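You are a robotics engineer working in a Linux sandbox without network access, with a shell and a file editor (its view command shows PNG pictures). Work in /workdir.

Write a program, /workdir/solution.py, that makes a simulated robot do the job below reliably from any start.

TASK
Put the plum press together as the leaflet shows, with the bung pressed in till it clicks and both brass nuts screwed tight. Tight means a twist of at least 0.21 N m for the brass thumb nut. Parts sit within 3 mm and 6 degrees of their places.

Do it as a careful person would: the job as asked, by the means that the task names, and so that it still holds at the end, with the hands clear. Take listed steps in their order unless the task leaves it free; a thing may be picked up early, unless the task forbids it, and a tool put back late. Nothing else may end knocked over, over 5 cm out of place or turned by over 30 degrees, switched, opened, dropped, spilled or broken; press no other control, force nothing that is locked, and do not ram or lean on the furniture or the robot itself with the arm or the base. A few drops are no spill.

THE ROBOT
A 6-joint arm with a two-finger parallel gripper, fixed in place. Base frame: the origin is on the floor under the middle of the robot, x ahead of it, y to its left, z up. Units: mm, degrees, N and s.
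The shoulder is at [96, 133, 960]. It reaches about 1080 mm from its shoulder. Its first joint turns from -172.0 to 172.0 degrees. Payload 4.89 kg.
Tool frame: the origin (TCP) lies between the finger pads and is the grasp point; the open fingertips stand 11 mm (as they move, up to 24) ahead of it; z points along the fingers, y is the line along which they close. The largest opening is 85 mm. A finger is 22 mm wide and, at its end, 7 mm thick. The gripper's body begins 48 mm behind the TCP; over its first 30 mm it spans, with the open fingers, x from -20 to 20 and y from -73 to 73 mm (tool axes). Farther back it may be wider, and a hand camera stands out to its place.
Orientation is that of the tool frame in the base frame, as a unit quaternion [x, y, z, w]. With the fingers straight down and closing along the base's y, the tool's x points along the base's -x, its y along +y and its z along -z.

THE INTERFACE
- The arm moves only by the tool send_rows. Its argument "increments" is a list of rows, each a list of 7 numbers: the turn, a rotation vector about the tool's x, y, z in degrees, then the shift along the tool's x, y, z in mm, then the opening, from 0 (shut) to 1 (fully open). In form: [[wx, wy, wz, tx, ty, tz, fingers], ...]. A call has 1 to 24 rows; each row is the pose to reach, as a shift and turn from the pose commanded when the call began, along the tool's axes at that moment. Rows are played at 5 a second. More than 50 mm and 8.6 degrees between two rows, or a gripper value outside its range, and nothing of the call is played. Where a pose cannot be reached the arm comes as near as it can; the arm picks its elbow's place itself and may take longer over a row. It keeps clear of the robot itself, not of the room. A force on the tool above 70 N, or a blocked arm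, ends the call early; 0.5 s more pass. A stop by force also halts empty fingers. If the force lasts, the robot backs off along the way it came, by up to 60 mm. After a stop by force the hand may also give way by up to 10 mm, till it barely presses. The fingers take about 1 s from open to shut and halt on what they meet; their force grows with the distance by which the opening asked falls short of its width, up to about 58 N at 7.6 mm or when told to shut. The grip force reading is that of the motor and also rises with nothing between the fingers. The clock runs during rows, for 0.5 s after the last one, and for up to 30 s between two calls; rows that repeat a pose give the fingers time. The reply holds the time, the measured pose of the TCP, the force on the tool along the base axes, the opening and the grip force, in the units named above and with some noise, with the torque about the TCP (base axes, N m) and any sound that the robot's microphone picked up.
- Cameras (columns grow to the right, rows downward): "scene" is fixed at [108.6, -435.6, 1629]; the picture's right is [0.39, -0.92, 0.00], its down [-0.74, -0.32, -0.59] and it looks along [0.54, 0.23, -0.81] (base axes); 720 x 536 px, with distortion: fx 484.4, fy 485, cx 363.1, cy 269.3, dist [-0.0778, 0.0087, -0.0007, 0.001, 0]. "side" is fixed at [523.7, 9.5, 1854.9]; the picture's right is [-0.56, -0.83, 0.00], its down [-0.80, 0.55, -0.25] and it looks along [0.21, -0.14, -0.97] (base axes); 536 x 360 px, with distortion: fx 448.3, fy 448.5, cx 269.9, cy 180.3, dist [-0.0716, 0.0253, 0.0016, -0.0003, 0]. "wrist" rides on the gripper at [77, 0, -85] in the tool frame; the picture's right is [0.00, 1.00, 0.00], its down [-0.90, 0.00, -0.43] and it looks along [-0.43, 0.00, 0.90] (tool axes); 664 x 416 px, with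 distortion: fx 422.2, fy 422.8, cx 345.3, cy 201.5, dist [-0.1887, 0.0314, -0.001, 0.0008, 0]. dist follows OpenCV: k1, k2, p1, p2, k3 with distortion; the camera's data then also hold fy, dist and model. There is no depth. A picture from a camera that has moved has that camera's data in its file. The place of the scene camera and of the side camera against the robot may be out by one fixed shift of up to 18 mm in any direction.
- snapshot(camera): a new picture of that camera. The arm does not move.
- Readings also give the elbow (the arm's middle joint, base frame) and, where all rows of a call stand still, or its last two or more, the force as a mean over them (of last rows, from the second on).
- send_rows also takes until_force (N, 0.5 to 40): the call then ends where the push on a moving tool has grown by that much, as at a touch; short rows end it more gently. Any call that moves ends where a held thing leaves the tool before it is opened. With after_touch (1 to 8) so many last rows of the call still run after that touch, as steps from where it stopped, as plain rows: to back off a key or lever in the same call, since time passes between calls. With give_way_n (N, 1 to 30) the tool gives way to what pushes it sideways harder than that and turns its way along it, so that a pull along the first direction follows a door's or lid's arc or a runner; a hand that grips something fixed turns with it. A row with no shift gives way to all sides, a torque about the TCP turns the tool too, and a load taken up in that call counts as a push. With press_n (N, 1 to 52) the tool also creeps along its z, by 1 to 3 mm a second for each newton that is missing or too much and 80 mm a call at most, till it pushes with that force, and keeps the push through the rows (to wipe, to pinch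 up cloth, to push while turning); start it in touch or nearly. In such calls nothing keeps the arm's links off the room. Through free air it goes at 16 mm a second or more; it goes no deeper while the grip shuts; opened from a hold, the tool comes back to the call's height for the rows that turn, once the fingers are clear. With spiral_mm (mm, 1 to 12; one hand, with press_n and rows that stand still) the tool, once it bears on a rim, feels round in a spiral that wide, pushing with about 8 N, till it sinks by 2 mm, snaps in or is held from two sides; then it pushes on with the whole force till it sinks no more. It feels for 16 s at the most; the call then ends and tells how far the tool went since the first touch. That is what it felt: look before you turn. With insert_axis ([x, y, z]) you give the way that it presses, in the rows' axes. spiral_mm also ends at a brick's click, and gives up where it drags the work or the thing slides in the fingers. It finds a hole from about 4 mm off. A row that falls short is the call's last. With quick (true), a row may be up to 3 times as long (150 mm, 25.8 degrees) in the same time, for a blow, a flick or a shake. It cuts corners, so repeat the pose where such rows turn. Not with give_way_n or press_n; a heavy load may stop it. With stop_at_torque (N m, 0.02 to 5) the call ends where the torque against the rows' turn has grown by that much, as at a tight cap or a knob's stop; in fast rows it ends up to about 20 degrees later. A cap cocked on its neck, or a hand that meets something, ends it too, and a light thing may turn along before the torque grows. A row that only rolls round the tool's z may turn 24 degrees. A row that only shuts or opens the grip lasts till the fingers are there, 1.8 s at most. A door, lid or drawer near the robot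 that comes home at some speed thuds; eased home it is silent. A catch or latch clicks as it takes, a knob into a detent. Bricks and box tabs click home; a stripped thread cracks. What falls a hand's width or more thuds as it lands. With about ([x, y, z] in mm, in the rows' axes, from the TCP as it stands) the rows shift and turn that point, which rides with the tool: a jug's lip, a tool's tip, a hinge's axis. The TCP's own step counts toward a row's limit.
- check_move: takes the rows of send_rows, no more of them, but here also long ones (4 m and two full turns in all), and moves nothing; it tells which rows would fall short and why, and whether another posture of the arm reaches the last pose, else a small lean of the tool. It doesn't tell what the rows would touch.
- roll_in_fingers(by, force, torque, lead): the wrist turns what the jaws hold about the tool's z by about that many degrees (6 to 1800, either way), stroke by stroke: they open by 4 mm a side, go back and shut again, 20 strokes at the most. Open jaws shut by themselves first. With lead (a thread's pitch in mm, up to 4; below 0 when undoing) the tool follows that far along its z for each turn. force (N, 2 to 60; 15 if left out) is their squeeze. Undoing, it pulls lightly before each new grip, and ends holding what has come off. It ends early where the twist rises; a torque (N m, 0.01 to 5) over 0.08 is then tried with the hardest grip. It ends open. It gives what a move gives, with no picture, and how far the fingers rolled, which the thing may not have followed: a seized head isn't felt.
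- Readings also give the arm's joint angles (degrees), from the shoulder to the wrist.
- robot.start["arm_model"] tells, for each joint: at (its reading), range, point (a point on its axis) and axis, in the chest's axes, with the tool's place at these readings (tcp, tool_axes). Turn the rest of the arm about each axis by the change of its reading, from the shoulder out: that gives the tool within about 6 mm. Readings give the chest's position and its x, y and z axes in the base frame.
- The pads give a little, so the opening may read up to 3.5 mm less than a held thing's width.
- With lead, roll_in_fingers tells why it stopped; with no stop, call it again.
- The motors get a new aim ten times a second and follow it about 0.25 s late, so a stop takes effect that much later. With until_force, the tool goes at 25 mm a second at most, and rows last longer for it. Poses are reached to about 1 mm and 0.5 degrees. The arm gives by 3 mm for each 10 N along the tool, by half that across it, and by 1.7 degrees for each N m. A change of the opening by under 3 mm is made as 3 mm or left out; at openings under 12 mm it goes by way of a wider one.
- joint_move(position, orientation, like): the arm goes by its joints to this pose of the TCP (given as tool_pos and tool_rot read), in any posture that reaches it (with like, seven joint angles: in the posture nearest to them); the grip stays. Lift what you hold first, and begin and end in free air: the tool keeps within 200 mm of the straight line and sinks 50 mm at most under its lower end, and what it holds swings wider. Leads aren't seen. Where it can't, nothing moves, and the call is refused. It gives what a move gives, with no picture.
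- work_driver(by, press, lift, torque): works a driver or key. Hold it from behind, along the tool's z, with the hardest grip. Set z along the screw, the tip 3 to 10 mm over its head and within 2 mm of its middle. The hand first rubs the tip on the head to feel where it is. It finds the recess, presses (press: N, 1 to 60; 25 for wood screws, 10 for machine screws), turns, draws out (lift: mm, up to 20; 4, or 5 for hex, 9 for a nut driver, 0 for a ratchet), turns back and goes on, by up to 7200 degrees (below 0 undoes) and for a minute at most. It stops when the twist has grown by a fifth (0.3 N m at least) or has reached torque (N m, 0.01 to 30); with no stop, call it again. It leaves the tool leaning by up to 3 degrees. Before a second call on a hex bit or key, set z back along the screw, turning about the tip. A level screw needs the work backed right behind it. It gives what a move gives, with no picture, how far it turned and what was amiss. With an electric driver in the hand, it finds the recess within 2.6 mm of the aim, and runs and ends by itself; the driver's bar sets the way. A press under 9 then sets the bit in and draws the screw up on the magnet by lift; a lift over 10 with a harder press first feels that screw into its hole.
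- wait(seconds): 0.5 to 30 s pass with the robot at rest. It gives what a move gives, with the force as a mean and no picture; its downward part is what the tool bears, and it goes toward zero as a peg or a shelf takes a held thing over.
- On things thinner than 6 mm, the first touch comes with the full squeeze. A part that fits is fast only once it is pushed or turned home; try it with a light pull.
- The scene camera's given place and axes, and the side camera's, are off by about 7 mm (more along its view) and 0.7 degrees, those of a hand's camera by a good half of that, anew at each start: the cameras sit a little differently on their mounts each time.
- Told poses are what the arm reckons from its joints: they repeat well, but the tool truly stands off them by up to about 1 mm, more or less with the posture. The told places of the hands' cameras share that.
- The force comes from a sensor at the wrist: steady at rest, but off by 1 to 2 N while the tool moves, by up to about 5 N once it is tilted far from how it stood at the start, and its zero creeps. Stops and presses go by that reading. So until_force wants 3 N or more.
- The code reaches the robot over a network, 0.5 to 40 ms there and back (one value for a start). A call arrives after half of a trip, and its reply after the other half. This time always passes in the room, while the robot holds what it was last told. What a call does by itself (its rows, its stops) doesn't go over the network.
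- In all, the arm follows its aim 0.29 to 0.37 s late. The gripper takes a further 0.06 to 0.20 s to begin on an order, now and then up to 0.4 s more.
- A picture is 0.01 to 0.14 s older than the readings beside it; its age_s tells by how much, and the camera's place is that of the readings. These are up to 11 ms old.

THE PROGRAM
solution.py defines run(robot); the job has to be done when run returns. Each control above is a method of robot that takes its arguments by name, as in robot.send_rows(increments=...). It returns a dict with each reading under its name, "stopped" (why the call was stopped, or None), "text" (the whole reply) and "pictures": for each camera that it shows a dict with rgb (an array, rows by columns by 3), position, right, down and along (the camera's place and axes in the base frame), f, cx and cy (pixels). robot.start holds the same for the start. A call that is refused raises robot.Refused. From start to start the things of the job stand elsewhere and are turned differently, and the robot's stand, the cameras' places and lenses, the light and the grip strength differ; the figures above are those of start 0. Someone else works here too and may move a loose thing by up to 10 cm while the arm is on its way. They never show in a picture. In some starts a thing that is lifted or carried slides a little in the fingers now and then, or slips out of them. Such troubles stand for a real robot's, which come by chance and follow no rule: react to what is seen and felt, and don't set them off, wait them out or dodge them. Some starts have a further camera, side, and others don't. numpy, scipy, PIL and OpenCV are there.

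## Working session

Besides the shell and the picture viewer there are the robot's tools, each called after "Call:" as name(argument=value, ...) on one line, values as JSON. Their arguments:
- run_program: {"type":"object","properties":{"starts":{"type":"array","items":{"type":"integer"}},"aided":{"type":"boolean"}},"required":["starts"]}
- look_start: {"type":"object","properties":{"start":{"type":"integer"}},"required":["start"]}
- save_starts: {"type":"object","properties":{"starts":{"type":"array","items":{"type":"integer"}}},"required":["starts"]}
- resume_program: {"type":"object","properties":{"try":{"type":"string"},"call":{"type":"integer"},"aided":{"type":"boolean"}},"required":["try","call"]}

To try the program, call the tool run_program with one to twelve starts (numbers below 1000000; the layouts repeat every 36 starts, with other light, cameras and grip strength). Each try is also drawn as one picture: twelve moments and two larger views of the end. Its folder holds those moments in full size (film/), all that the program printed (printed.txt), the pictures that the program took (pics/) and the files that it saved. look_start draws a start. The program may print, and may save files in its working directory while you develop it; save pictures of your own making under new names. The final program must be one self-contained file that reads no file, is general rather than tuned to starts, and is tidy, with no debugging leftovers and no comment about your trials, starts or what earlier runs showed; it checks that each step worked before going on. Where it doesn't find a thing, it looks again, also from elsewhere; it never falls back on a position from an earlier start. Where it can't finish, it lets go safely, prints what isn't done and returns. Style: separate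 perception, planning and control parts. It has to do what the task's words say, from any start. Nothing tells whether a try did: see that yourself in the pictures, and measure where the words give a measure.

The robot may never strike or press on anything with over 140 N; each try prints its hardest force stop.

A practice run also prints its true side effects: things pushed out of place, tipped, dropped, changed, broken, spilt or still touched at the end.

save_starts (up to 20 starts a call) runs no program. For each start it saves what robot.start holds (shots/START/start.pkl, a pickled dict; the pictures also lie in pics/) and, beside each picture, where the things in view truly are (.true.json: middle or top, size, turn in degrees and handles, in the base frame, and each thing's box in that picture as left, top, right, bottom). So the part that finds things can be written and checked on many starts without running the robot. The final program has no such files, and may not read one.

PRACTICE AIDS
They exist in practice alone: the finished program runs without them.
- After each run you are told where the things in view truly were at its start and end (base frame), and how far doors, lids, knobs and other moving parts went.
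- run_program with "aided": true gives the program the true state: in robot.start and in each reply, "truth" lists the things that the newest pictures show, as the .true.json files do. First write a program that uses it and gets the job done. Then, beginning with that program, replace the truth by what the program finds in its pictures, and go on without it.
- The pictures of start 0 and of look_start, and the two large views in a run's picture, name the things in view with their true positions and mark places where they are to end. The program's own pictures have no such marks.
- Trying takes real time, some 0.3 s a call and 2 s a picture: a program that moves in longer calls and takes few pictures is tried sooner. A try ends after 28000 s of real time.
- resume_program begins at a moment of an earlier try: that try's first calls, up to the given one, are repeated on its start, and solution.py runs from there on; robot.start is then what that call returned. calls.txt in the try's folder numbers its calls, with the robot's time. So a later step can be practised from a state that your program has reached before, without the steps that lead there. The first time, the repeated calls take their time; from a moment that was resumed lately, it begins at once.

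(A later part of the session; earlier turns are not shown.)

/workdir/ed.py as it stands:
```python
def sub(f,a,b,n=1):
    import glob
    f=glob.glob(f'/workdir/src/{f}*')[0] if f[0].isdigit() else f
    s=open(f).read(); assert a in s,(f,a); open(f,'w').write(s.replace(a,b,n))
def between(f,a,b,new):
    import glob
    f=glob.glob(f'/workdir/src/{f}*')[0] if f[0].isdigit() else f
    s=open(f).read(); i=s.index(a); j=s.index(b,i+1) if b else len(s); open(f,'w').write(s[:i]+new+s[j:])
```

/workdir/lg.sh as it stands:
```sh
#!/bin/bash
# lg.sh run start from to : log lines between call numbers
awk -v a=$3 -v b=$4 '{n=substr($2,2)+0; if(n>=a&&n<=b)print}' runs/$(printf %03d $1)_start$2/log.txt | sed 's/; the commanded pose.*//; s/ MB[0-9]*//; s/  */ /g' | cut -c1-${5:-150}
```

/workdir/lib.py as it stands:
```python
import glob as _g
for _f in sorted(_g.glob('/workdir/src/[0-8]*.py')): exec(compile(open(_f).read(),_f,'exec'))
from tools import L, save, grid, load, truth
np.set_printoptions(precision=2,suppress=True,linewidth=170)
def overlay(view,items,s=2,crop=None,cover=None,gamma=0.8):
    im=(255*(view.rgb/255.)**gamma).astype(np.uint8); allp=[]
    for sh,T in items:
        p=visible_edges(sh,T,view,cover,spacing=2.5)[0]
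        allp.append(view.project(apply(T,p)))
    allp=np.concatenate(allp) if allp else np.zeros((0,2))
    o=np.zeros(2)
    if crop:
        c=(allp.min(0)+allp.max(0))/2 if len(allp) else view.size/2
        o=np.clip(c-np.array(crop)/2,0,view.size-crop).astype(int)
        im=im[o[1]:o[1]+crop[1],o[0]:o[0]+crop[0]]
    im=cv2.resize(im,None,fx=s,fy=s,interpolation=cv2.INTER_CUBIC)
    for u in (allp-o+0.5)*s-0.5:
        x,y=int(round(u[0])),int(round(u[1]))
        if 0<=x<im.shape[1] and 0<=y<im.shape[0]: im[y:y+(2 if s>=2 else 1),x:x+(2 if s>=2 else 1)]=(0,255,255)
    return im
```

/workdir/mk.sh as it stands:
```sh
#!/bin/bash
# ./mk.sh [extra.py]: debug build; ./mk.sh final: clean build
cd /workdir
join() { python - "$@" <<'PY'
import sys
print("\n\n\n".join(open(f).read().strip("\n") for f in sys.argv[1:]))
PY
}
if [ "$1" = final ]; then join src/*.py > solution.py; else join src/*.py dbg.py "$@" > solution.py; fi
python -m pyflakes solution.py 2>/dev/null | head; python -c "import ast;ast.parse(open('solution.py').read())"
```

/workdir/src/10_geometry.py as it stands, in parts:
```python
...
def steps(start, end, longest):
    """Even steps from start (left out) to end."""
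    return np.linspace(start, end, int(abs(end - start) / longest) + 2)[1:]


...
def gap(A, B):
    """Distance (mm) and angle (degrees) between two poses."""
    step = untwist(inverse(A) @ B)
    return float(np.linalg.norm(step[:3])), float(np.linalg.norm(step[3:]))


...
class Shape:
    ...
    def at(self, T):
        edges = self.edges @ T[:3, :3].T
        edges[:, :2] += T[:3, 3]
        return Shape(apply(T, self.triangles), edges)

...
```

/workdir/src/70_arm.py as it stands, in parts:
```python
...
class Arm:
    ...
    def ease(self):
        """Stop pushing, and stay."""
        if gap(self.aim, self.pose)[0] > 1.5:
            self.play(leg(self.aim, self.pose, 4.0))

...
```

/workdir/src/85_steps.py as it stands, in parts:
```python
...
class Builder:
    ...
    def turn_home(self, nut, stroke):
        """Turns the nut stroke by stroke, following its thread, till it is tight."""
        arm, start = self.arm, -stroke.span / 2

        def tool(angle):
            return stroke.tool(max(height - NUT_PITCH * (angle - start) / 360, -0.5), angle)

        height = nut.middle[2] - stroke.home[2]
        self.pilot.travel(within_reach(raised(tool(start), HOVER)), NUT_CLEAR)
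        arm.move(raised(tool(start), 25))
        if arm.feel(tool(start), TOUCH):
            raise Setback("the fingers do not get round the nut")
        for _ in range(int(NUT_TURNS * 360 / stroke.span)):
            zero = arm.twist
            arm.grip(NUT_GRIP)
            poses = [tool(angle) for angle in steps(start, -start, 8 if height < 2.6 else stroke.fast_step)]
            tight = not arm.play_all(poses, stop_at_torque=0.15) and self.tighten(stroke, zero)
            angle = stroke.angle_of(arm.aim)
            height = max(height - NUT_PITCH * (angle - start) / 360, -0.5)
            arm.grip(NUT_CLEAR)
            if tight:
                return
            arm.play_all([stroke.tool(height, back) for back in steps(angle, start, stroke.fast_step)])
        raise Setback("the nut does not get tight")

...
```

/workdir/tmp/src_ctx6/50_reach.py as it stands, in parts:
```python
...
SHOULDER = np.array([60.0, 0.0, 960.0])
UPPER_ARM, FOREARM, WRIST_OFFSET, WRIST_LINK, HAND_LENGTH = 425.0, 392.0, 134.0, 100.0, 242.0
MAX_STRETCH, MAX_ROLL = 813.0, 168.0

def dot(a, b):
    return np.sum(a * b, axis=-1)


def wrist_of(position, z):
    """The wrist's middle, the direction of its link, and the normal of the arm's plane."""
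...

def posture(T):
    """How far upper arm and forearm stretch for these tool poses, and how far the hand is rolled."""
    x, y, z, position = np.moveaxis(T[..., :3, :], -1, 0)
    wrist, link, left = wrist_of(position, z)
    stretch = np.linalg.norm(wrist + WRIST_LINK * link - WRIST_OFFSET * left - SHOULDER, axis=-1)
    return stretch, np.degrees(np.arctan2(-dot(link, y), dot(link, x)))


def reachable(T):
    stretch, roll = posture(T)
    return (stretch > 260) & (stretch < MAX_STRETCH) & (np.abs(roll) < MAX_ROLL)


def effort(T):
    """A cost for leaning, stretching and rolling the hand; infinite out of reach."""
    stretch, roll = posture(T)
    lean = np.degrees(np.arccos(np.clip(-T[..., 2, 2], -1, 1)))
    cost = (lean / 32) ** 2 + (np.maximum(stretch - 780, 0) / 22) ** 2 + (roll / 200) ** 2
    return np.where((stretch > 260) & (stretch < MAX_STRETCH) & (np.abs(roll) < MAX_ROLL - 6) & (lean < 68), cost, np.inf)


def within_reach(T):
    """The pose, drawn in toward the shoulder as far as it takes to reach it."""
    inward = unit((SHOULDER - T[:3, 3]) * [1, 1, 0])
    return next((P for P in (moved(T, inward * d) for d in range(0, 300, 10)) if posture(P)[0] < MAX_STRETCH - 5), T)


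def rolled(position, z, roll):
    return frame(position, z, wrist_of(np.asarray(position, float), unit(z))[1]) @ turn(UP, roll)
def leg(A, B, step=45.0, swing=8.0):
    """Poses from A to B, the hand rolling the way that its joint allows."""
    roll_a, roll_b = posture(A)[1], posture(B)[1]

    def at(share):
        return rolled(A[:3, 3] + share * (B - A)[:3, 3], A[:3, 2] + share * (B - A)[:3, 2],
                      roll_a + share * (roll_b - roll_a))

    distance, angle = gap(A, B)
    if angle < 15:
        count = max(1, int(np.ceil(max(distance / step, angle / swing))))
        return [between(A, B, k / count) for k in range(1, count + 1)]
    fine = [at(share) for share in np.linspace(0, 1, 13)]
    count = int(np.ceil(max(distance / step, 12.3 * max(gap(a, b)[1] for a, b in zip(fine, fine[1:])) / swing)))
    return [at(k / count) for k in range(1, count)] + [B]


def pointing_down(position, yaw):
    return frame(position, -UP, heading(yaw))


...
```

```bash
cd /workdir; cat tmp/t6.py; cat rv.py | head -80; cat mkres.py
```

```text
import sys; sys.path.insert(0,'/workdir')
from rv import *
import re,collections
D=pickle.load(open('/workdir/tmp/map.pkl','rb'))
def arm(T):
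    wrist,link,left=wrist_of(T[:3,3],T[:3,2]); w1=wrist+WRIST_LINK*link-WRIST_OFFSET*left
    d=w1-SHOULDER; L=np.linalg.norm(d); a=(UPPER_ARM**2-FOREARM**2+L*L)/(2*L); n=unit(np.cross(unit(d),left))
    el=SHOULDER+a*unit(d)+np.sqrt(UPPER_ARM**2-a*a)*n
    q5=np.degrees(np.arccos(T[:3,2]@left)); q4=np.degrees(np.arctan2(np.cross(unit(el-w1),link)@left,unit(el-w1)@link))
    return el,w1,left,q5,q4,L
def dist(T,w=85):
    el,w1,left,*_=arm(T); pts=apply(inverse(T),[w1+(el-w1)*s for s in np.linspace(0,1,20)]); b=gripper_boxes(w)
    o=np.maximum(np.maximum(b[:,0]-pts[:,None],pts[:,None]-b[:,1]),0); o=np.delete(o,[-3],axis=1); return np.sqrt((o*o).sum(-1).min())
T=Run(24,13).meta[389]['tool']; print(arm(T),dist(T,13),dist(T,85))
rows=[]
for T,n,t in D:
    el,w1,left,q5,q4,L=arm(T); k='body' if 'body' in t else 'joint'+re.search(r'joint (\d)',t).group(1) if 'joint' in t else 'ok'
    rows.append((k,q5,q4,posture(T)[1],L,dist(T),*T[:3,3],angle_between(T[:3,2],-UP),t[17:120]))
print(collections.Counter(r[0] for r in rows))
for r in sorted(r for r in rows if r[0]=='body'): print(r[0],np.round(r[1:10]),r[10][-45:-20])
for r in sorted(r for r in rows if r[0][0]=='j')[::5]: print(r[0],np.round(r[1:10]),r[10][:75])
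print('ok, least dist',np.round(sorted(r[5] for r in rows if r[0]=='ok')[:40]))
print('ok q4',np.round(np.percentile([r[2]%360 for r in rows if r[0]=='ok'],[0,0.5,2,50,98,99.5,100])))
print('---')
R=[]
for (T,n,t),r in zip(D,rows):
    w=wrist_links(T)[[0,2,4]]; R.append((r[0],r[1],r[2],r[4],r[5],w,T[:3,3]))
for r in R:
    if r[0]=='body' and r[1]<145: print(np.round(r[1:5]),np.round(r[5]).tolist(),np.round(r[6]))
print('ok, near base')
for r in sorted((r for r in R if r[0]=='ok'),key=lambda r:np.linalg.norm(r[5][:,:2],axis=1).min())[:12]: print(np.round(r[1:5]),np.round(r[5]).tolist())
print('ok, small dist')
for r in sorted((r for r in R if r[0]=='ok'),key=lambda r:r[4])[:60:5]: print(np.round(r[1:5]))
print('q5<138 dist',np.round(sorted(r[4] for r in R if r[1]<138)[:12]), 'L',np.round(sorted(r[3] for r in R if r[0]=='ok')[:30]))
"""run viewer: python rv.py RUN START calls... [-s scale] [-c w,h]"""
import sys; sys.path.insert(0,'/workdir')
from lib import *
import pickle,json,time
KINDS={k.name:k for k in (Pan,Rack,Tray,Leaflet,Bung,Stave,Hoop,Piston,Yoke,Handle,Nut)}
def desc(f): return '(%.2f n%d %s y%.0f t%.0f)'%(f.score,f.count,' '.join('%.1f'%x for x in f.pose[:3,3]),yaw_of(f.pose),tilt_of(f.pose))
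class Run:
    def __init__(s,run,start):
        s.d=f'/workdir/runs/{run:03d}_start{start}'; m=pickle.load(open(s.d+'/meta.pkl','rb')); s.meta={x['call']:x for x in m['meta']}; s.things=m['things']; s.mount=m['meta'][-1]['mount']
        import glob; fs=sorted(glob.glob(s.d+'/pics/*_wrist.png'),key=lambda f:int(f.split('/')[-1].split('_')[0]))[1:]; s.files=dict(zip(s.meta,fs[-len(s.meta):] if len(fs)>len(s.meta) else fs))
    def view(s,n):
        m=s.meta[n]; p=json.load(open(s.files[n][:-3]+'json')); p['rgb']=cv2.imread(s.files[n])[...,::-1]
        v=View(p); v.ride(m['tool'],s.mount,m['width']); v.index=n; return v
    def scene(s,n=None):
        sc=Scene(); sc.things=[Thing(KINDS[k],T,f) for k,T,f in (s.meta[n]['things'] if n else s.things)]; return sc
    def hold(s,n): return s.meta[n]['hold']
    def pic(s,n,scale=1,crop=None,only=None,at=None,ov=True):
        v=s.view(n); sc=s.scene(n); h=s.hold(n)
        if h: sc.things[h[0]].pose=v.tool@h[1]
        items=[(t.kind.shape,t.pose) for t in sc.things if not only or t.kind.name in only] if ov else []
        im=overlay(v,items,scale,cover=join([t.kind.shape.at(t.pose) for t in sc.things]) if sc.things else None)
        if crop:
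            c=v.project(at if at is not None else (sc.things[h[0]].middle if h else apply(v.tool,[0,0,60])))*scale; wh=np.array(crop)*scale
            o=np.clip(c-wh/2,0,v.size*scale-wh).astype(int); im=im[o[1]:o[1]+int(wh[1]),o[0]:o[0]+int(wh[0])].copy()
        cv2.putText(im,str(n),(5,20),0,0.6,(255,0,255),2); return im
if __name__=='__main__':
    import argparse; a=argparse.ArgumentParser(); a.add_argument('n',nargs='+',type=int); a.add_argument('-s',type=int,default=1); a.add_argument('-c'); a.add_argument('-o',default='a'); a.add_argument('-g',type=int,default=2); a.add_argument('-k'); a.add_argument('-a'); a.add_argument('-r',action='store_true'); a=a.parse_args()
    r=Run(*a.n[:2]); save(f'/workdir/tmp/{a.o}.png',grid([r.pic(n,a.s,a.c and eval(a.c),a.k,a.a and eval(a.a),not a.r) for n in a.n[2:]],a.g))
"""python mkres.py RUN START CALL [code]: debug build that goes on from a snapshot call of a run"""
import sys,pickle,os
run,start,call=map(int,sys.argv[1:4]); code=sys.argv[4] if len(sys.argv)>4 else 'pass'
m=[x for x in pickle.load(open(f'runs/{run:03d}_start{start}/meta.pkl','rb'))['meta'] if x['call']==call][0]
open('tmp/res.py','w').write(f'''
RATE=0
def _run(robot):
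    K={{k.name:k for k in (Pan,Rack,Tray,Leaflet)+STEPS}}
    scene=Scene(); arm=Arm(robot); arm.mount=np.array({m['mount'].tolist()}); DBG['calls']={call}
    scene.things=[Thing(K[k],np.array(T),f) for k,T,f in {[(k,T.tolist(),bool(f)) for k,T,f in m['things']]}]
    surveyor=Surveyor(Pilot(arm,scene)); builder=Builder(Porter(surveyor)); DBG['rng']=np.random.default_rng(SALT)
    hold={m['hold'] and (m['hold'][0],m['hold'][1].tolist(),m['hold'][2])}
    if hold: builder.pilot.hold=Hold(scene.things[hold[0]],np.array(hold[1]),hold[2]); arm.opening=0; builder.doubted=builder.pilot.hold.thing
    {code}
    try: builder.assemble()
    except (Setback,DeadEnd) as e: print('Stopped: %s'%e)
    builder.withdraw()
''')
os.system('./mk.sh tmp/res.py')
```

```bash
cd /workdir; export OMP_NUM_THREADS=1 OPENBLAS_NUM_THREADS=1; ./lg.sh 24 18 200 420 170 | grep -v "cand\|check" | head -70; grep -h "press [0-9]" runs/02[0-4]_start*/log.txt | head -0; for d in runs/02[1-4]_start*; do echo $d $(grep -a "PLAN bung.*final" $d/log.txt | tail -1 | grep -o "lean [0-9/]*") $(grep -a -B0 "snap\|click" $d/log.txt | head -1 | cut -c1-80) $(grep -a -A1 "snap\|click" $d/log.txt | sed -n 2p | cut -c1-90); done
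```

```text
 454.0 #205 grip w 14.9 F [ 0.5 -2.5 0.5]
 456.2 #207 ! None ['heard: thud']
 459.8 #208 grip w 0.0 F [-0.2 -1.9 0. ]
 459.8 #208 PRINT DROP bung [ 572. -375. 917.] r144
 459.8 #208 PRINT Setback: dropped.
 514.6 #235 pan v 231,233,235 0.57 n2390 [-0.2 0.3] 0.1
 514.6 #235 PLAN bung [ 710. -215. 748.] t93 rest [ 477. -476. 765.] w16 lean 3/4 acc 0.1/0.1 9s
 539.1 #242 grip w 14.9 F [ 0. -0.4 0.7]
 546.8 #245 held bung v 245 0.54 n81 [ 0.4 -0.1 0.1 0.1 -0.3 -0.3] w14.9
 549.8 #248 held bung v 248 0.53 n84 [ 0.1 -0. -0.2 0. -0.1 0.2] w14.9
 552.3 #250 touch [-0.2 -0.5 2.6] F [ 0.2 -0.5 0.3]
 563.9 #259 PLAN bung [ 478. -476. 764.] t94 final [ 793. -310. 773.] w16 lean 54/40 acc 0.3/0.7 6s
 585.3 #266 grip w 14.9 F [ 0.4 -1.3 1.1]
 592.8 #269 held bung v 269 0.63 n53 [ 0.6 -0.1 -0.1 0.1 0. -0. ] w14.9
 592.8 #269 pan v 269 0.61 n912 [ 1.1 -1.2] -0.1
 595.5 #272 held bung v 272 0.67 n53 [ 0.3 -0.1 -0.3 0.1 -0.1 0. ] w15.5
 595.5 #272 pan v 272 0.60 n870 [ 0.5 -0.6] -0.1
 598.0 #274 touch [ 0.3 -0.3 12.4] F [0.7 1.1 0.1]
 599.6 #275 press 10 [ 782.4 -296.7 800.9] F [-0.6 1.1 10.5] w 15.5
 601.2 #276 press 20 [ 782.2 -296.7 798.9] F [-2.4 1.9 18.7] w 15.5
 602.8 #277 press 26 [ 782.2 -296.5 798.2] F [-2.8 2.4 25.9] w 15.5
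 604.5 #278 press 32 [ 782. -296.7 797.1] F [-3.6 2. 31.4] w 15.5
 606.1 #279 press 38 [ 783. -297.2 796.4] F [-0.8 0.3 36.8] w 15.5
 607.7 #280 press 45 [ 782.7 -297.3 793.3] F [-1.6 0.4 42.5] w 15.5
 609.3 #281 press 52 [ 782.9 -297. 792.9] F [-3. 1.7 52.4] w 15.5
 611.1 #283 PRINT Setback: the bung did not click.
 611.1 #283 PLAN bung [ 793. -310. 790.] t0 final [ 794. -311. 773.] w15 lean 40/40 acc 0.0/0.6 1s
 613.0 #285 held bung v 285 0.42 n57 [-1.6 0.1 -1.5 -0.2 8.2 0.2] w15.5
 613.0 #285 pan v 285 0.09 n906 [-0.4 -2.1] 0.3
 617.0 #289 ! None ['heard: thud']
 622.4 #290 grip w 0.0 F [ 0.7 -0.5 0.1]
 622.4 #290 PRINT DROP bung [ 564. -417. 980.] r162
 622.4 #290 PRINT Setback: the bung has slipped out.
 673.8 #317 pan v 313,315,317 0.57 n2388 [4.7 3.9] -1.0
 673.8 #317 PLAN bung [ 536. -406. 749.] t95 final [ 800. -308. 773.] w16 lean 55/40 acc 0.4/0.7 2s
 691.4 #324 grip w 14.9 F [ 1.3 -0.3 -0.4]
 701.6 #328 held bung v 328 0.63 n52 [ 0.7 -0.1 0.1 0.1 -0.5 -0.1] w14.9
 701.6 #328 pan v 328 0.61 n903 [ 0.9 -0.8] -0.1
 704.3 #331 held bung v 331 0.63 n54 [ 0.4 0. -0.3 -0.2 -0.6 0.2] w15.5
 704.3 #331 pan v 331 0.59 n864 [0.2 0.1] -0.1
 706.7 #333 touch [-0.3 0.2 12.3] F [0.7 0.6 0.4]
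 708.4 #334 press 10 [ 789.2 -294.6 801.7] F [-1.1 1.2 9.7] w 15.5
 710.0 #335 press 20 [ 789.2 -294.7 799.1] F [-4.7 3.1 19. ] w 15.5
 711.6 #336 press 26 [ 789.2 -294.7 798.4] F [-3.3 3.3 25.8] w 15.5
 713.2 #337 press 32 [ 789.9 -295. 797.6] F [-3.9 0.8 31.4] w 15.5
 714.8 #338 press 38 [ 790.2 -295.6 796.5] F [-2.5 -1.3 37.9] w 15.5
 716.4 #339 press 45 [ 790.1 -295.6 793.4] F [-3.9 -0.8 41.8] w 15.5
 718.0 #340 press 52 [ 790.4 -294.9 792.6] F [-4.4 0.9 51.4] w 15.5
 719.8 #342 PRINT Setback: the bung did not click.
 719.8 #342 PLAN bung [ 800. -308. 790.] t0 final [ 800. -308. 773.] w15 lean 39/39 acc 0.0/0.5 1s
 721.6 #344 held bung v 344 0.39 n57 [-2. -0. -1.6 0.1 8.6 -0.1] w15.5
 721.6 #344 pan v 344 0.10 n900 [-1.5 -3.2] 1.0
 724.6 #346 grip w 0.0 F [ 0.4 -0.4 0.1]
 724.6 #346 PRINT DROP bung [ 773. -306. 877.] r81
 724.6 #346 PRINT Setback: the bung has slipped out.
 776.6 #375 pan v 371,373,375 0.58 n2280 [4.2 3.2] -1.0
 776.6 #375 PLAN bung [ 807. -309. 775.] t84 final [ 805. -307. 773.] w16 lean 24/60 acc 0.6/0.2 4s
 790.8 #381 grip w 15.5 F [-0.2 -1.1 0.8]
 802.5 #385 held bung v 385 0.55 n33 [ 0.5 -0.1 -0.5 0.1 -1.4 0.1] w15.5
 802.5 #385 pan v 385 0.49 n51 [1.3 1.1] -0.3
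 805.2 #388 held bung v 388 0.66 n33 [ 0.3 -0. -0.3 0.1 -0.8 0. ] w15.5
 805.2 #388 pan v 388 0.27 n48 [1.2 0.2] 0.5
 807.6 #390 touch [-0.4 -0.6 14. ] F [-1.9 -3.8 1.4]
 809.2 #391 press 10 [ 790.7 -318.4 798.5] F [-3. -3.1 8.8] w 15.5
 810.8 #392 press 20 [ 790.5 -318.8 795.9] F [-5.5 -1.4 18.5] w 15.5
 812.4 #393 press 26 [ 790.3 -318.7 795.2] F [-6.4 0.1 26.4] w 15.5
 814.0 #394 press 32 [ 790.2 -318.7 794.1] F [-6.8 0.9 31.5] w 15.5
 815.6 #395 press 38 [ 790.2 -318.8 793.8] F [-7.5 1.7 37.3] w 15.5
 815.6 #396 ! None ['heard: snap']
 817.3 #396 press 45 [ 790.7 -318.9 790.2] F [-7.9 3.2 44.9] w 15.5
runs/021_start33
runs/022_start33
runs/023_start29
runs/024_start12 lean 10/10 210.0 #81 ! None ['heard: snap'] 211.6 #81 press 26 [536.2 -76.1 796.3] F [-9.3 2.5 24.9] w 16.0
runs/024_start13 lean 64/30 390.0 #168 ! None ['heard: snap'] 391.7 #168 press 32 [ 544.9 -154.6 794.6] F [-1. 1.2 30.5] w 15.5
runs/024_start14 lean 8/10 223.5 #86 ! None ['heard: snap'] 225.2 #86 press 52 [ 551. -168.1 795.1] F [-10.9 7.4 50.2] w 16.0
runs/024_start15 lean 10/10 207.2 #82 ! None ['heard: snap'] 208.8 #82 press 32 [ 799.4 -281. 796.4] F [-7.6 3.9 30.8] w 16.1
runs/024_start16 lean 54/40 304.3 #123 ! None ['heard: snap'] 306.0 #123 press 38 [ 585.3 -293.3 795.7] F [-3.8 1.2 35.3] w 15.5
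runs/024_start17 lean 64/30 260.3 #107 ! None ['heard: snap'] 262.0 #107 press 20 [ 798.3 -428.1 794.7] F [-4. 4.2 14.7] w 15.6
runs/024_start18 lean 24/60 284.7 #121 PRINT Setback: the bung did not click. 284.7 #121 PLAN bung [ 779. -301. 790.] t0 final [ 780. -301. 773.] w15 lean 40/40 acc
runs/024_start2 lean 62/30 988.0 #390 ! None ['heard: snap'] 989.7 #390 press 32 [ 652.7 -137. 794.8] F [-4.7 2.3 30.9] w 15.6
```

```bash
cd /workdir; for s in 14 15 12; do grep -a -B9 -A1 "heard: snap" runs/024_start$s/log.txt | grep -a "touch\|press\|snap" | cut -c1-110; echo; done; grep -a -h -A1 "heard: snap" runs/0[01]*_start*/log.txt | grep -a -o "press [0-9]*" | sort | uniq -c; ./lg.sh 24 16 0 100000 150 | grep -v "cand\|check\|held\| pan v" | tail -42
```

```text
 213.6 #79   touch [-0.6  0.3 13.1] F [-1.4  0.8  0.6]
 215.3 #80   press 10  [ 551.  -167.9  805.3] F [-5.6  1.9 10.3] w 16.0
 216.9 #81   press 20  [ 550.9 -167.7  803.2] F [-7.   4.1 19.9] w 16.0
 218.6 #82   press 26  [ 551.  -167.8  802.7] F [-7.9  4.7 25. ] w 16.0
 220.2 #83   press 32  [ 552.  -168.5  801.6] F [-3.9  2.8 31.4] w 15.7
 221.9 #84   press 38  [ 552.2 -168.8  800.8] F [-4.6  3.6 37.9] w 15.7
 223.5 #85   press 45  [ 552.6 -168.8  799.5] F [-5.4  4.5 43.4] w 16.0
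 223.5 #86    ! None ['heard: snap']
 225.2 #86   press 52  [ 551.  -168.1  795.1] F [-10.9   7.4  50.2] w 16.0

 202.4 #78   touch [-0.3  0.3 11.4] F [-0.4  0.7  1.9]
 204.0 #79   press 10  [ 799.3 -281.1  804.3] F [-1.7  1.2  9.3] w 15.6
 205.6 #80   press 20  [ 799.2 -280.9  801.7] F [-4.1  2.8 19.4] w 15.6
 207.2 #81   press 26  [ 799.1 -281.1  800.9] F [-5.5  3.1 25.9] w 15.6
 207.2 #82    ! None ['heard: snap']
 208.8 #82   press 32  [ 799.4 -281.   796.4] F [-7.6  3.9 30.8] w 16.1

 206.7 #78   touch [-0.7  0.3  8.9] F [-0.5  0.6 -2.5]
 208.4 #79   press 10  [536.2 -75.8 801.1] F [-3.2  1.5  9.9] w 16.0
 210.0 #80   press 20  [536.3 -76.  800.1] F [-4.9  2.4 18.4] w 16.0
 210.0 #81    ! None ['heard: snap']
 211.6 #81   press 26  [536.2 -76.1 796.3] F [-9.3  2.5 24.9] w 16.0

      1 press 20
      2 press 26
      4 press 28
      6 press 32
      3 press 38
      4 press 40
      3 press 45
      1 press 46
 400.5 #180 PLAN stave [ 858. -280. 787.] t0 final [ 636. -339. 801.] w8 lean 0/0 acc 0.0/0.0 1s
 409.8 #185 grip w 8.0 F [-0.4 0.5 0.3]
 431.7 #198 PLAN stave [ 864. -206. 787.] t0 final [ 690. -409. 801.] w8 lean 0/0 acc 0.0/0.0 1s
 444.6 #204 grip w 8.0 F [0.2 0. 0.8]
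 462.0 #216 PLAN stave [ 823. -243. 787.] t0 final [ 659. -321. 801.] w8 lean 0/0 acc 0.0/0.0 1s
 471.0 #221 grip w 8.0 F [-0.5 -0.7 1.1]
 485.4 #229 touch [-0.1 0.5 2.5] F [-0.5 0.1 1.4]
 488.0 #232 PLAN stave [ 829. -169. 787.] t0 final [ 713. -391. 801.] w8 lean 0/0 acc 0.0/0.0 1s
 497.6 #237 grip w 8.0 F [ 1.2 -0.8 0.8]
 515.9 #246 touch [ 0.2 -0.3 3.9] F [-0.1 0.1 0.4]
 518.5 #249 PLAN stave [ 789. -207. 787.] t0 final [ 721. -364. 801.] w8 lean 6/6 acc 0.0/0.0 1s
 532.0 #255 grip w 8.0 F [-0.2 0. 0.6]
 553.0 #268 PLAN stave [ 795. -133. 787.] t0 final [ 711. -337. 801.] w8 lean 6/6 acc 0.0/0.0 1s
 564.8 #273 grip w 8.0 F [0.1 0. 0.5]
 584.1 #285 PLAN stave [ 755. -170. 787.] t0 final [ 688. -320. 801.] w8 lean 6/6 acc 0.0/0.0 1s
 594.9 #290 grip w 8.0 F [-0.2 0.3 0.1]
 613.2 #302 PLAN hoop [1057. -186. 760.] t11 final [ 674. -365. 838.] w17 lean 27/36 acc 0.9/0.0 3s
 626.6 #308 grip w 17.6 F [ 0.1 -1.2 2.5]
 641.2 #316 touch [0.3 0.2 2.8] F [ 1.6 -1.8 3.3]
 644.0 #319 PLAN piston [850. -47. 798.] t0 final [ 674. -365. 800.] w22 lean 0/0 acc 0.0/0.0 1s
 654.9 #325 grip w 21.6 F [ 0. -0.4 0.8]
 657.2 #327 ! None ['heard: thud, thud, thud']
 663.1 #328 grip w 0.0 F [ 0. -0.4 0.2]
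 663.1 #328 PRINT DROP piston [830. -82. 978.] r323
 663.1 #328 PRINT Setback: dropped.
1267.7 #520 PLAN piston none 0s
1267.7 #520 DRAG piston [ 979. -436. 767.] (array([-49., 49., 0.]), 35) 1s
1270.9 #521 grip w 0.0 F [ 0.6 -1.2 0.1]
1277.2 #523 touch [-0.1 0.3 40.9] F [ 0.8 -2. 1.2]
1278.9 #524 press 8.0 [ 970.1 -426.8 872.6] F [-1.3 -1.2 5.4] w 0.0
1352.1 #549 PLAN piston [ 857. -593. 793.] t25 rest [ 823. -227. 797.] w22 lean 36/60 acc 0.0/0.0 8s
1373.9 #555 touch [-10. 7. 17.9] F [ 0.1 -1.9 0.3]
1374.8 #556 PRINT Setback: the fingers missed the piston.
1384.3 #563 PLAN piston none 0s
1384.3 #563 DRAG piston [ 857. -604. 770.] (array([-49., 49., 0.]), 35) 1s
1390.7 #564 grip w 0.0 F [-0.3 -0.7 0.9]
1398.7 #566 touch [-0.2 0.4 6.9] F [-0.8 -1.5 0.7]
1400.4 #567 press 8.0 [ 838.1 -593.7 834.7] F [-3.1 0.1 5.5] w 0.0
1910.1 #736 PLAN piston [ 589. -418. 946.] t80 final [ 674. -365. 800.] w22 lean 56/24 acc 0.0/0.2 23s
1948.8 #742 grip w 0.0 F [ 1.7 -2.5 1.9]
1951.2 #744 PRINT Setback: the fingers missed the piston.
2956.0 #1066 PRINT Stopped: a piston is not to be seen. Not done: piston, yoke, nut, handle.
```

```bash
cd /workdir; ./lg.sh 24 12 0 100000 150 | grep -a "PLAN\|DRAG\|PRINT" | awk 'NR>3' | head -44
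```

```text
 246.2 #101 PLAN stave [ 569. -137. 782.] t90 rest [890. -92. 786.] w8 lean 54/36 acc 0.1/0.0 7s
 277.3 #110 PRINT Setback: the fingers missed the stave.
 288.0 #117 PLAN stave [ 575. -133. 776.] t90 rest [890. -92. 786.] w22 lean 54/36 acc 0.6/0.0 2s
 318.0 #126 PRINT DROP stave [870. -96. 951.] r264
 318.0 #126 PRINT Setback: dropped.
 342.5 #139 PLAN stave [934. -62. 767.] t90 rest [858. 57. 767.] w8 lean 0/0 acc 0.0/0.0 8s
 370.6 #149 PRINT DROP stave [934. -63. 857.] r290
 370.6 #149 PRINT Setback: dropped.
 450.7 #176 PLAN stave [932. -88. 759.] t90 rest [858. 73. 760.] w22 lean 2/0 acc 0.0/0.0 4s
 471.9 #185 PRINT DROP stave [873. 41. 875.] r278
 471.9 #185 PRINT Setback: dropped.
 497.6 #198 PLAN stave [869. 66. 759.] t90 rest [858. 73. 760.] w22 lean 2/0 acc 0.3/0.0 3s
 540.1 #223 PLAN stave none 1s
 540.1 #223 DRAG stave [858. 73. 759.] (array([13., 22., 0.]), 0) 0s
 575.2 #238 PLAN stave [871. 93. 759.] t90 rest [858. 73. 760.] w22 lean 4/0 acc 0.9/0.0 7s
 621.1 #261 PLAN stave none 1s
 621.1 #261 DRAG stave [859. 72. 759.] (array([13., 22., 0.]), 0) 0s
 651.8 #275 PLAN stave [871. 92. 760.] t90 rest [858. 73. 760.] w22 lean 4/0 acc 0.6/0.0 8s
 711.4 #300 PLAN stave [859. 73. 759.] t90 rest [858. 73. 760.] w22 lean 2/0 acc 1.2/0.0 4s
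 757.7 #325 PLAN stave none 1s
 757.7 #325 DRAG stave [859. 73. 759.] (array([13., 22., 0.]), 0) 0s
 794.0 #340 PLAN stave [870. 92. 760.] t90 rest [858. 73. 760.] w22 lean 2/0 acc 0.3/0.0 7s
 842.0 #363 PLAN stave none 1s
 842.0 #363 DRAG stave [858. 73. 759.] (array([13., 22., 0.]), 0) 0s
 869.8 #376 PLAN stave [871. 94. 759.] t90 rest [858. 73. 760.] w22 lean 3/0 acc 0.6/0.0 8s
 926.6 #401 PLAN stave none 1s
 926.6 #401 DRAG stave [859. 73. 759.] (array([ 6., -24., 0.]), 17) 0s
 955.5 #414 PLAN stave [865. 50. 760.] t90 rest [858. 73. 760.] w22 lean 3/0 acc 0.4/0.0 4s
 986.9 #430 PRINT Stopped: the work makes no headway. Not done: stave, hoop, piston, yoke, nut, handle.
```

```bash
cd /workdir; cat ed.py; cp -r src tmp/src_ctx7; cat > tmp/e1.py <<'EOF'
import sys; sys.path.insert(0,'/workdir')
from ed import *
between('50','def posture(T):','def within_reach(T):','''def posture(T):
    """For these tool poses: how far the arm stretches, how far the hand is rolled, and whether the arm is at ease.

    It is at ease with its wrist neither folded up nor drawn in against the base.
    """
    x, y, z, position = np.moveaxis(T[..., :3, :], -1, 0)
    wrist, link, left = wrist_of(position, z)
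    end = wrist + WRIST_LINK * link - WRIST_OFFSET * left
    stretch = np.linalg.norm(end - SHOULDER, axis=-1)
    off_base = (end[..., 0] > 30) & ((np.linalg.norm(end[..., :2], axis=-1) > 330) | (end[..., 2] > 940))
    at_ease = off_base & (stretch > MIN_STRETCH) & (dot(z, left) > -0.68) & (dot(z, left) < 0.87)
    return stretch, np.degrees(np.arctan2(-dot(link, y), dot(link, x))), at_ease


def reachable(T):
    stretch, roll, at_ease = posture(T)
    return at_ease & (stretch < MAX_STRETCH) & (np.abs(roll) < MAX_ROLL)


def effort(T):
    """A cost for leaning, stretching and rolling the hand; infinite out of reach."""
    stretch, roll, at_ease = posture(T)
    lean = np.degrees(np.arccos(np.clip(-T[..., 2, 2], -1, 1)))
    cost = (lean / 32) ** 2 + (np.maximum(stretch - 780, 0) / 22) ** 2 + (roll / 200) ** 2
    return np.where(at_ease & (stretch < MAX_STRETCH) & (np.abs(roll) < MAX_ROLL - 6) & (lean < 68), cost, np.inf)


''')
sub('50','MAX_STRETCH, MAX_ROLL = 813.0, 168.0','MIN_STRETCH, MAX_STRETCH, MAX_ROLL = 260.0, 813.0, 168.0')
between('50','    fine = [at(share) for share in np.linspace(0, 1, 13)]','def pointing_down','''    shares = np.linspace(0, 1, 25)
    fine = [at(share) for share in shares]
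    lengths = np.cumsum([0] + [max(np.divide(gap(a, b), (step, swing))) for a, b in zip(fine, fine[1:])])
    return [at(share) for share in np.interp(steps(0, lengths[-1], 1)[:-1], lengths, shares)] + [B]


''')
sub('85','for back in steps(angle, start, stroke.fast_step)])','for back in (angle, *steps(angle, start, stroke.fast_step))])')
EOF
python tmp/e1.py; grep -n "pointing_down" src/*; sed -n 1,200p lib.py | head -50
```

```text
def sub(f,a,b,n=1):
    import glob
    f=glob.glob(f'/workdir/src/{f}*')[0] if f[0].isdigit() else f
    s=open(f).read(); assert a in s,(f,a); open(f,'w').write(s.replace(a,b,n))
def between(f,a,b,new):
    import glob
    f=glob.glob(f'/workdir/src/{f}*')[0] if f[0].isdigit() else f
    s=open(f).read(); i=s.index(a); j=s.index(b,i+1) if b else len(s); open(f,'w').write(s[:i]+new+s[j:])
src/50_reach.py:78:def pointing_down(position, yaw):
import glob as _g
for _f in sorted(_g.glob('/workdir/src/[0-8]*.py')): exec(compile(open(_f).read(),_f,'exec'))
from tools import L, save, grid, load, truth
np.set_printoptions(precision=2,suppress=True,linewidth=170)
def overlay(view,items,s=2,crop=None,cover=None,gamma=0.8):
    im=(255*(view.rgb/255.)**gamma).astype(np.uint8); allp=[]
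    for sh,T in items:
        p=visible_edges(sh,T,view,cover,spacing=2.5)[0]
        allp.append(view.project(apply(T,p)))
    allp=np.concatenate(allp) if allp else np.zeros((0,2))
    o=np.zeros(2)
    if crop:
        c=(allp.min(0)+allp.max(0))/2 if len(allp) else view.size/2
        o=np.clip(c-np.array(crop)/2,0,view.size-crop).astype(int)
        im=im[o[1]:o[1]+crop[1],o[0]:o[0]+crop[0]]
    im=cv2.resize(im,None,fx=s,fy=s,interpolation=cv2.INTER_CUBIC)
    for u in (allp-o+0.5)*s-0.5:
        x,y=int(round(u[0])),int(round(u[1]))
        if 0<=x<im.shape[1] and 0<=y<im.shape[0]: im[y:y+(2 if s>=2 else 1),x:x+(2 if s>=2 else 1)]=(0,255,255)
    return im
```

```bash
cd /workdir; export OMP_NUM_THREADS=1; python tmp/t6.py | sed -n '/^---/,$p' | cut -c1-170 | head -40
```

```text
---
[  47. -162.  277.  200.] [[342.0, -166.0, 914.0], [311.0, -122.0, 830.0], [201.0, -200.0, 830.0]] [ 563. -193.  819.]
[ 24. -30. 344. 222.] [[47.0, -441.0, 901.0], [72.0, -369.0, 965.0], [-54.0, -324.0, 965.0]] [ 276. -454.  824.]
[122.  -7. 359. 107.] [[359.0, 308.0, 879.0], [316.0, 285.0, 967.0], [378.0, 167.0, 967.0]] [261. 110. 780.]
[  53. -142.  292.  196.] [[270.0, -298.0, 905.0], [252.0, -226.0, 838.0], [122.0, -257.0, 838.0]] [ 441. -391.  761.]
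ok, near base
[104. -11. 348. 105.] [[171.0, 96.0, 1364.0], [97.0, 131.0, 1307.0], [40.0, 10.0, 1307.0]]
[103. -25. 285. 128.] [[205.0, 45.0, 1310.0], [151.0, 98.0, 1245.0], [57.0, 3.0, 1245.0]]
[ 70.  22. 300. 174.] [[238.0, -57.0, 1236.0], [195.0, 30.0, 1258.0], [74.0, -29.0, 1258.0]]
[110.  16. 459. 119.] [[286.0, 117.0, 1404.0], [186.0, 125.0, 1404.0], [176.0, -9.0, 1404.0]]
[113.  -1. 356. 112.] [[314.0, 75.0, 1292.0], [217.0, 99.0, 1292.0], [185.0, -31.0, 1292.0]]
[103.   2. 332. 130.] [[329.0, -64.0, 1243.0], [256.0, 3.0, 1259.0], [166.0, -96.0, 1259.0]]
[104.  24. 446. 106.] [[321.0, 60.0, 1365.0], [227.0, 89.0, 1386.0], [188.0, -39.0, 1386.0]]
[105.  16. 392. 103.] [[331.0, 28.0, 1305.0], [242.0, 67.0, 1326.0], [188.0, -56.0, 1326.0]]
[ 44.  -6. 275. 209.] [[325.0, 69.0, 1176.0], [230.0, 94.0, 1196.0], [196.0, -36.0, 1196.0]]
[119. -57. 280. 102.] [[315.0, 39.0, 1263.0], [244.0, 69.0, 1200.0], [193.0, -55.0, 1200.0]]
[119.  10. 466. 104.] [[354.0, -81.0, 1392.0], [279.0, -15.0, 1392.0], [190.0, -115.0, 1392.0]]
[149.   9. 395.  19.] [[343.0, 99.0, 1300.0], [245.0, 112.0, 1316.0], [228.0, -21.0, 1316.0]]
ok, small dist
[162. -51. 519.  13.]
[ 152. -126.  383.   17.]
[149.   9. 395.  19.]
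[146. -11. 648.  25.]
[142.  -4. 544.  29.]
[141. -52. 328.  33.]
[ 143. -146.  377.   35.]
[138. -36. 741.  37.]
[139.   2. 754.  39.]
[135. -73. 298.  41.]
[137. -77. 417.  44.]
[136.  46. 718.  45.]
q5<138 dist [37. 40. 41. 41. 41. 42. 42. 44. 44. 45. 46. 46.] L [262. 263. 265. 266. 266. 268. 269. 269. 270. 270. 271. 273. 275. 277. 278. 278. 279. 280. 280. 281. 281. 
```

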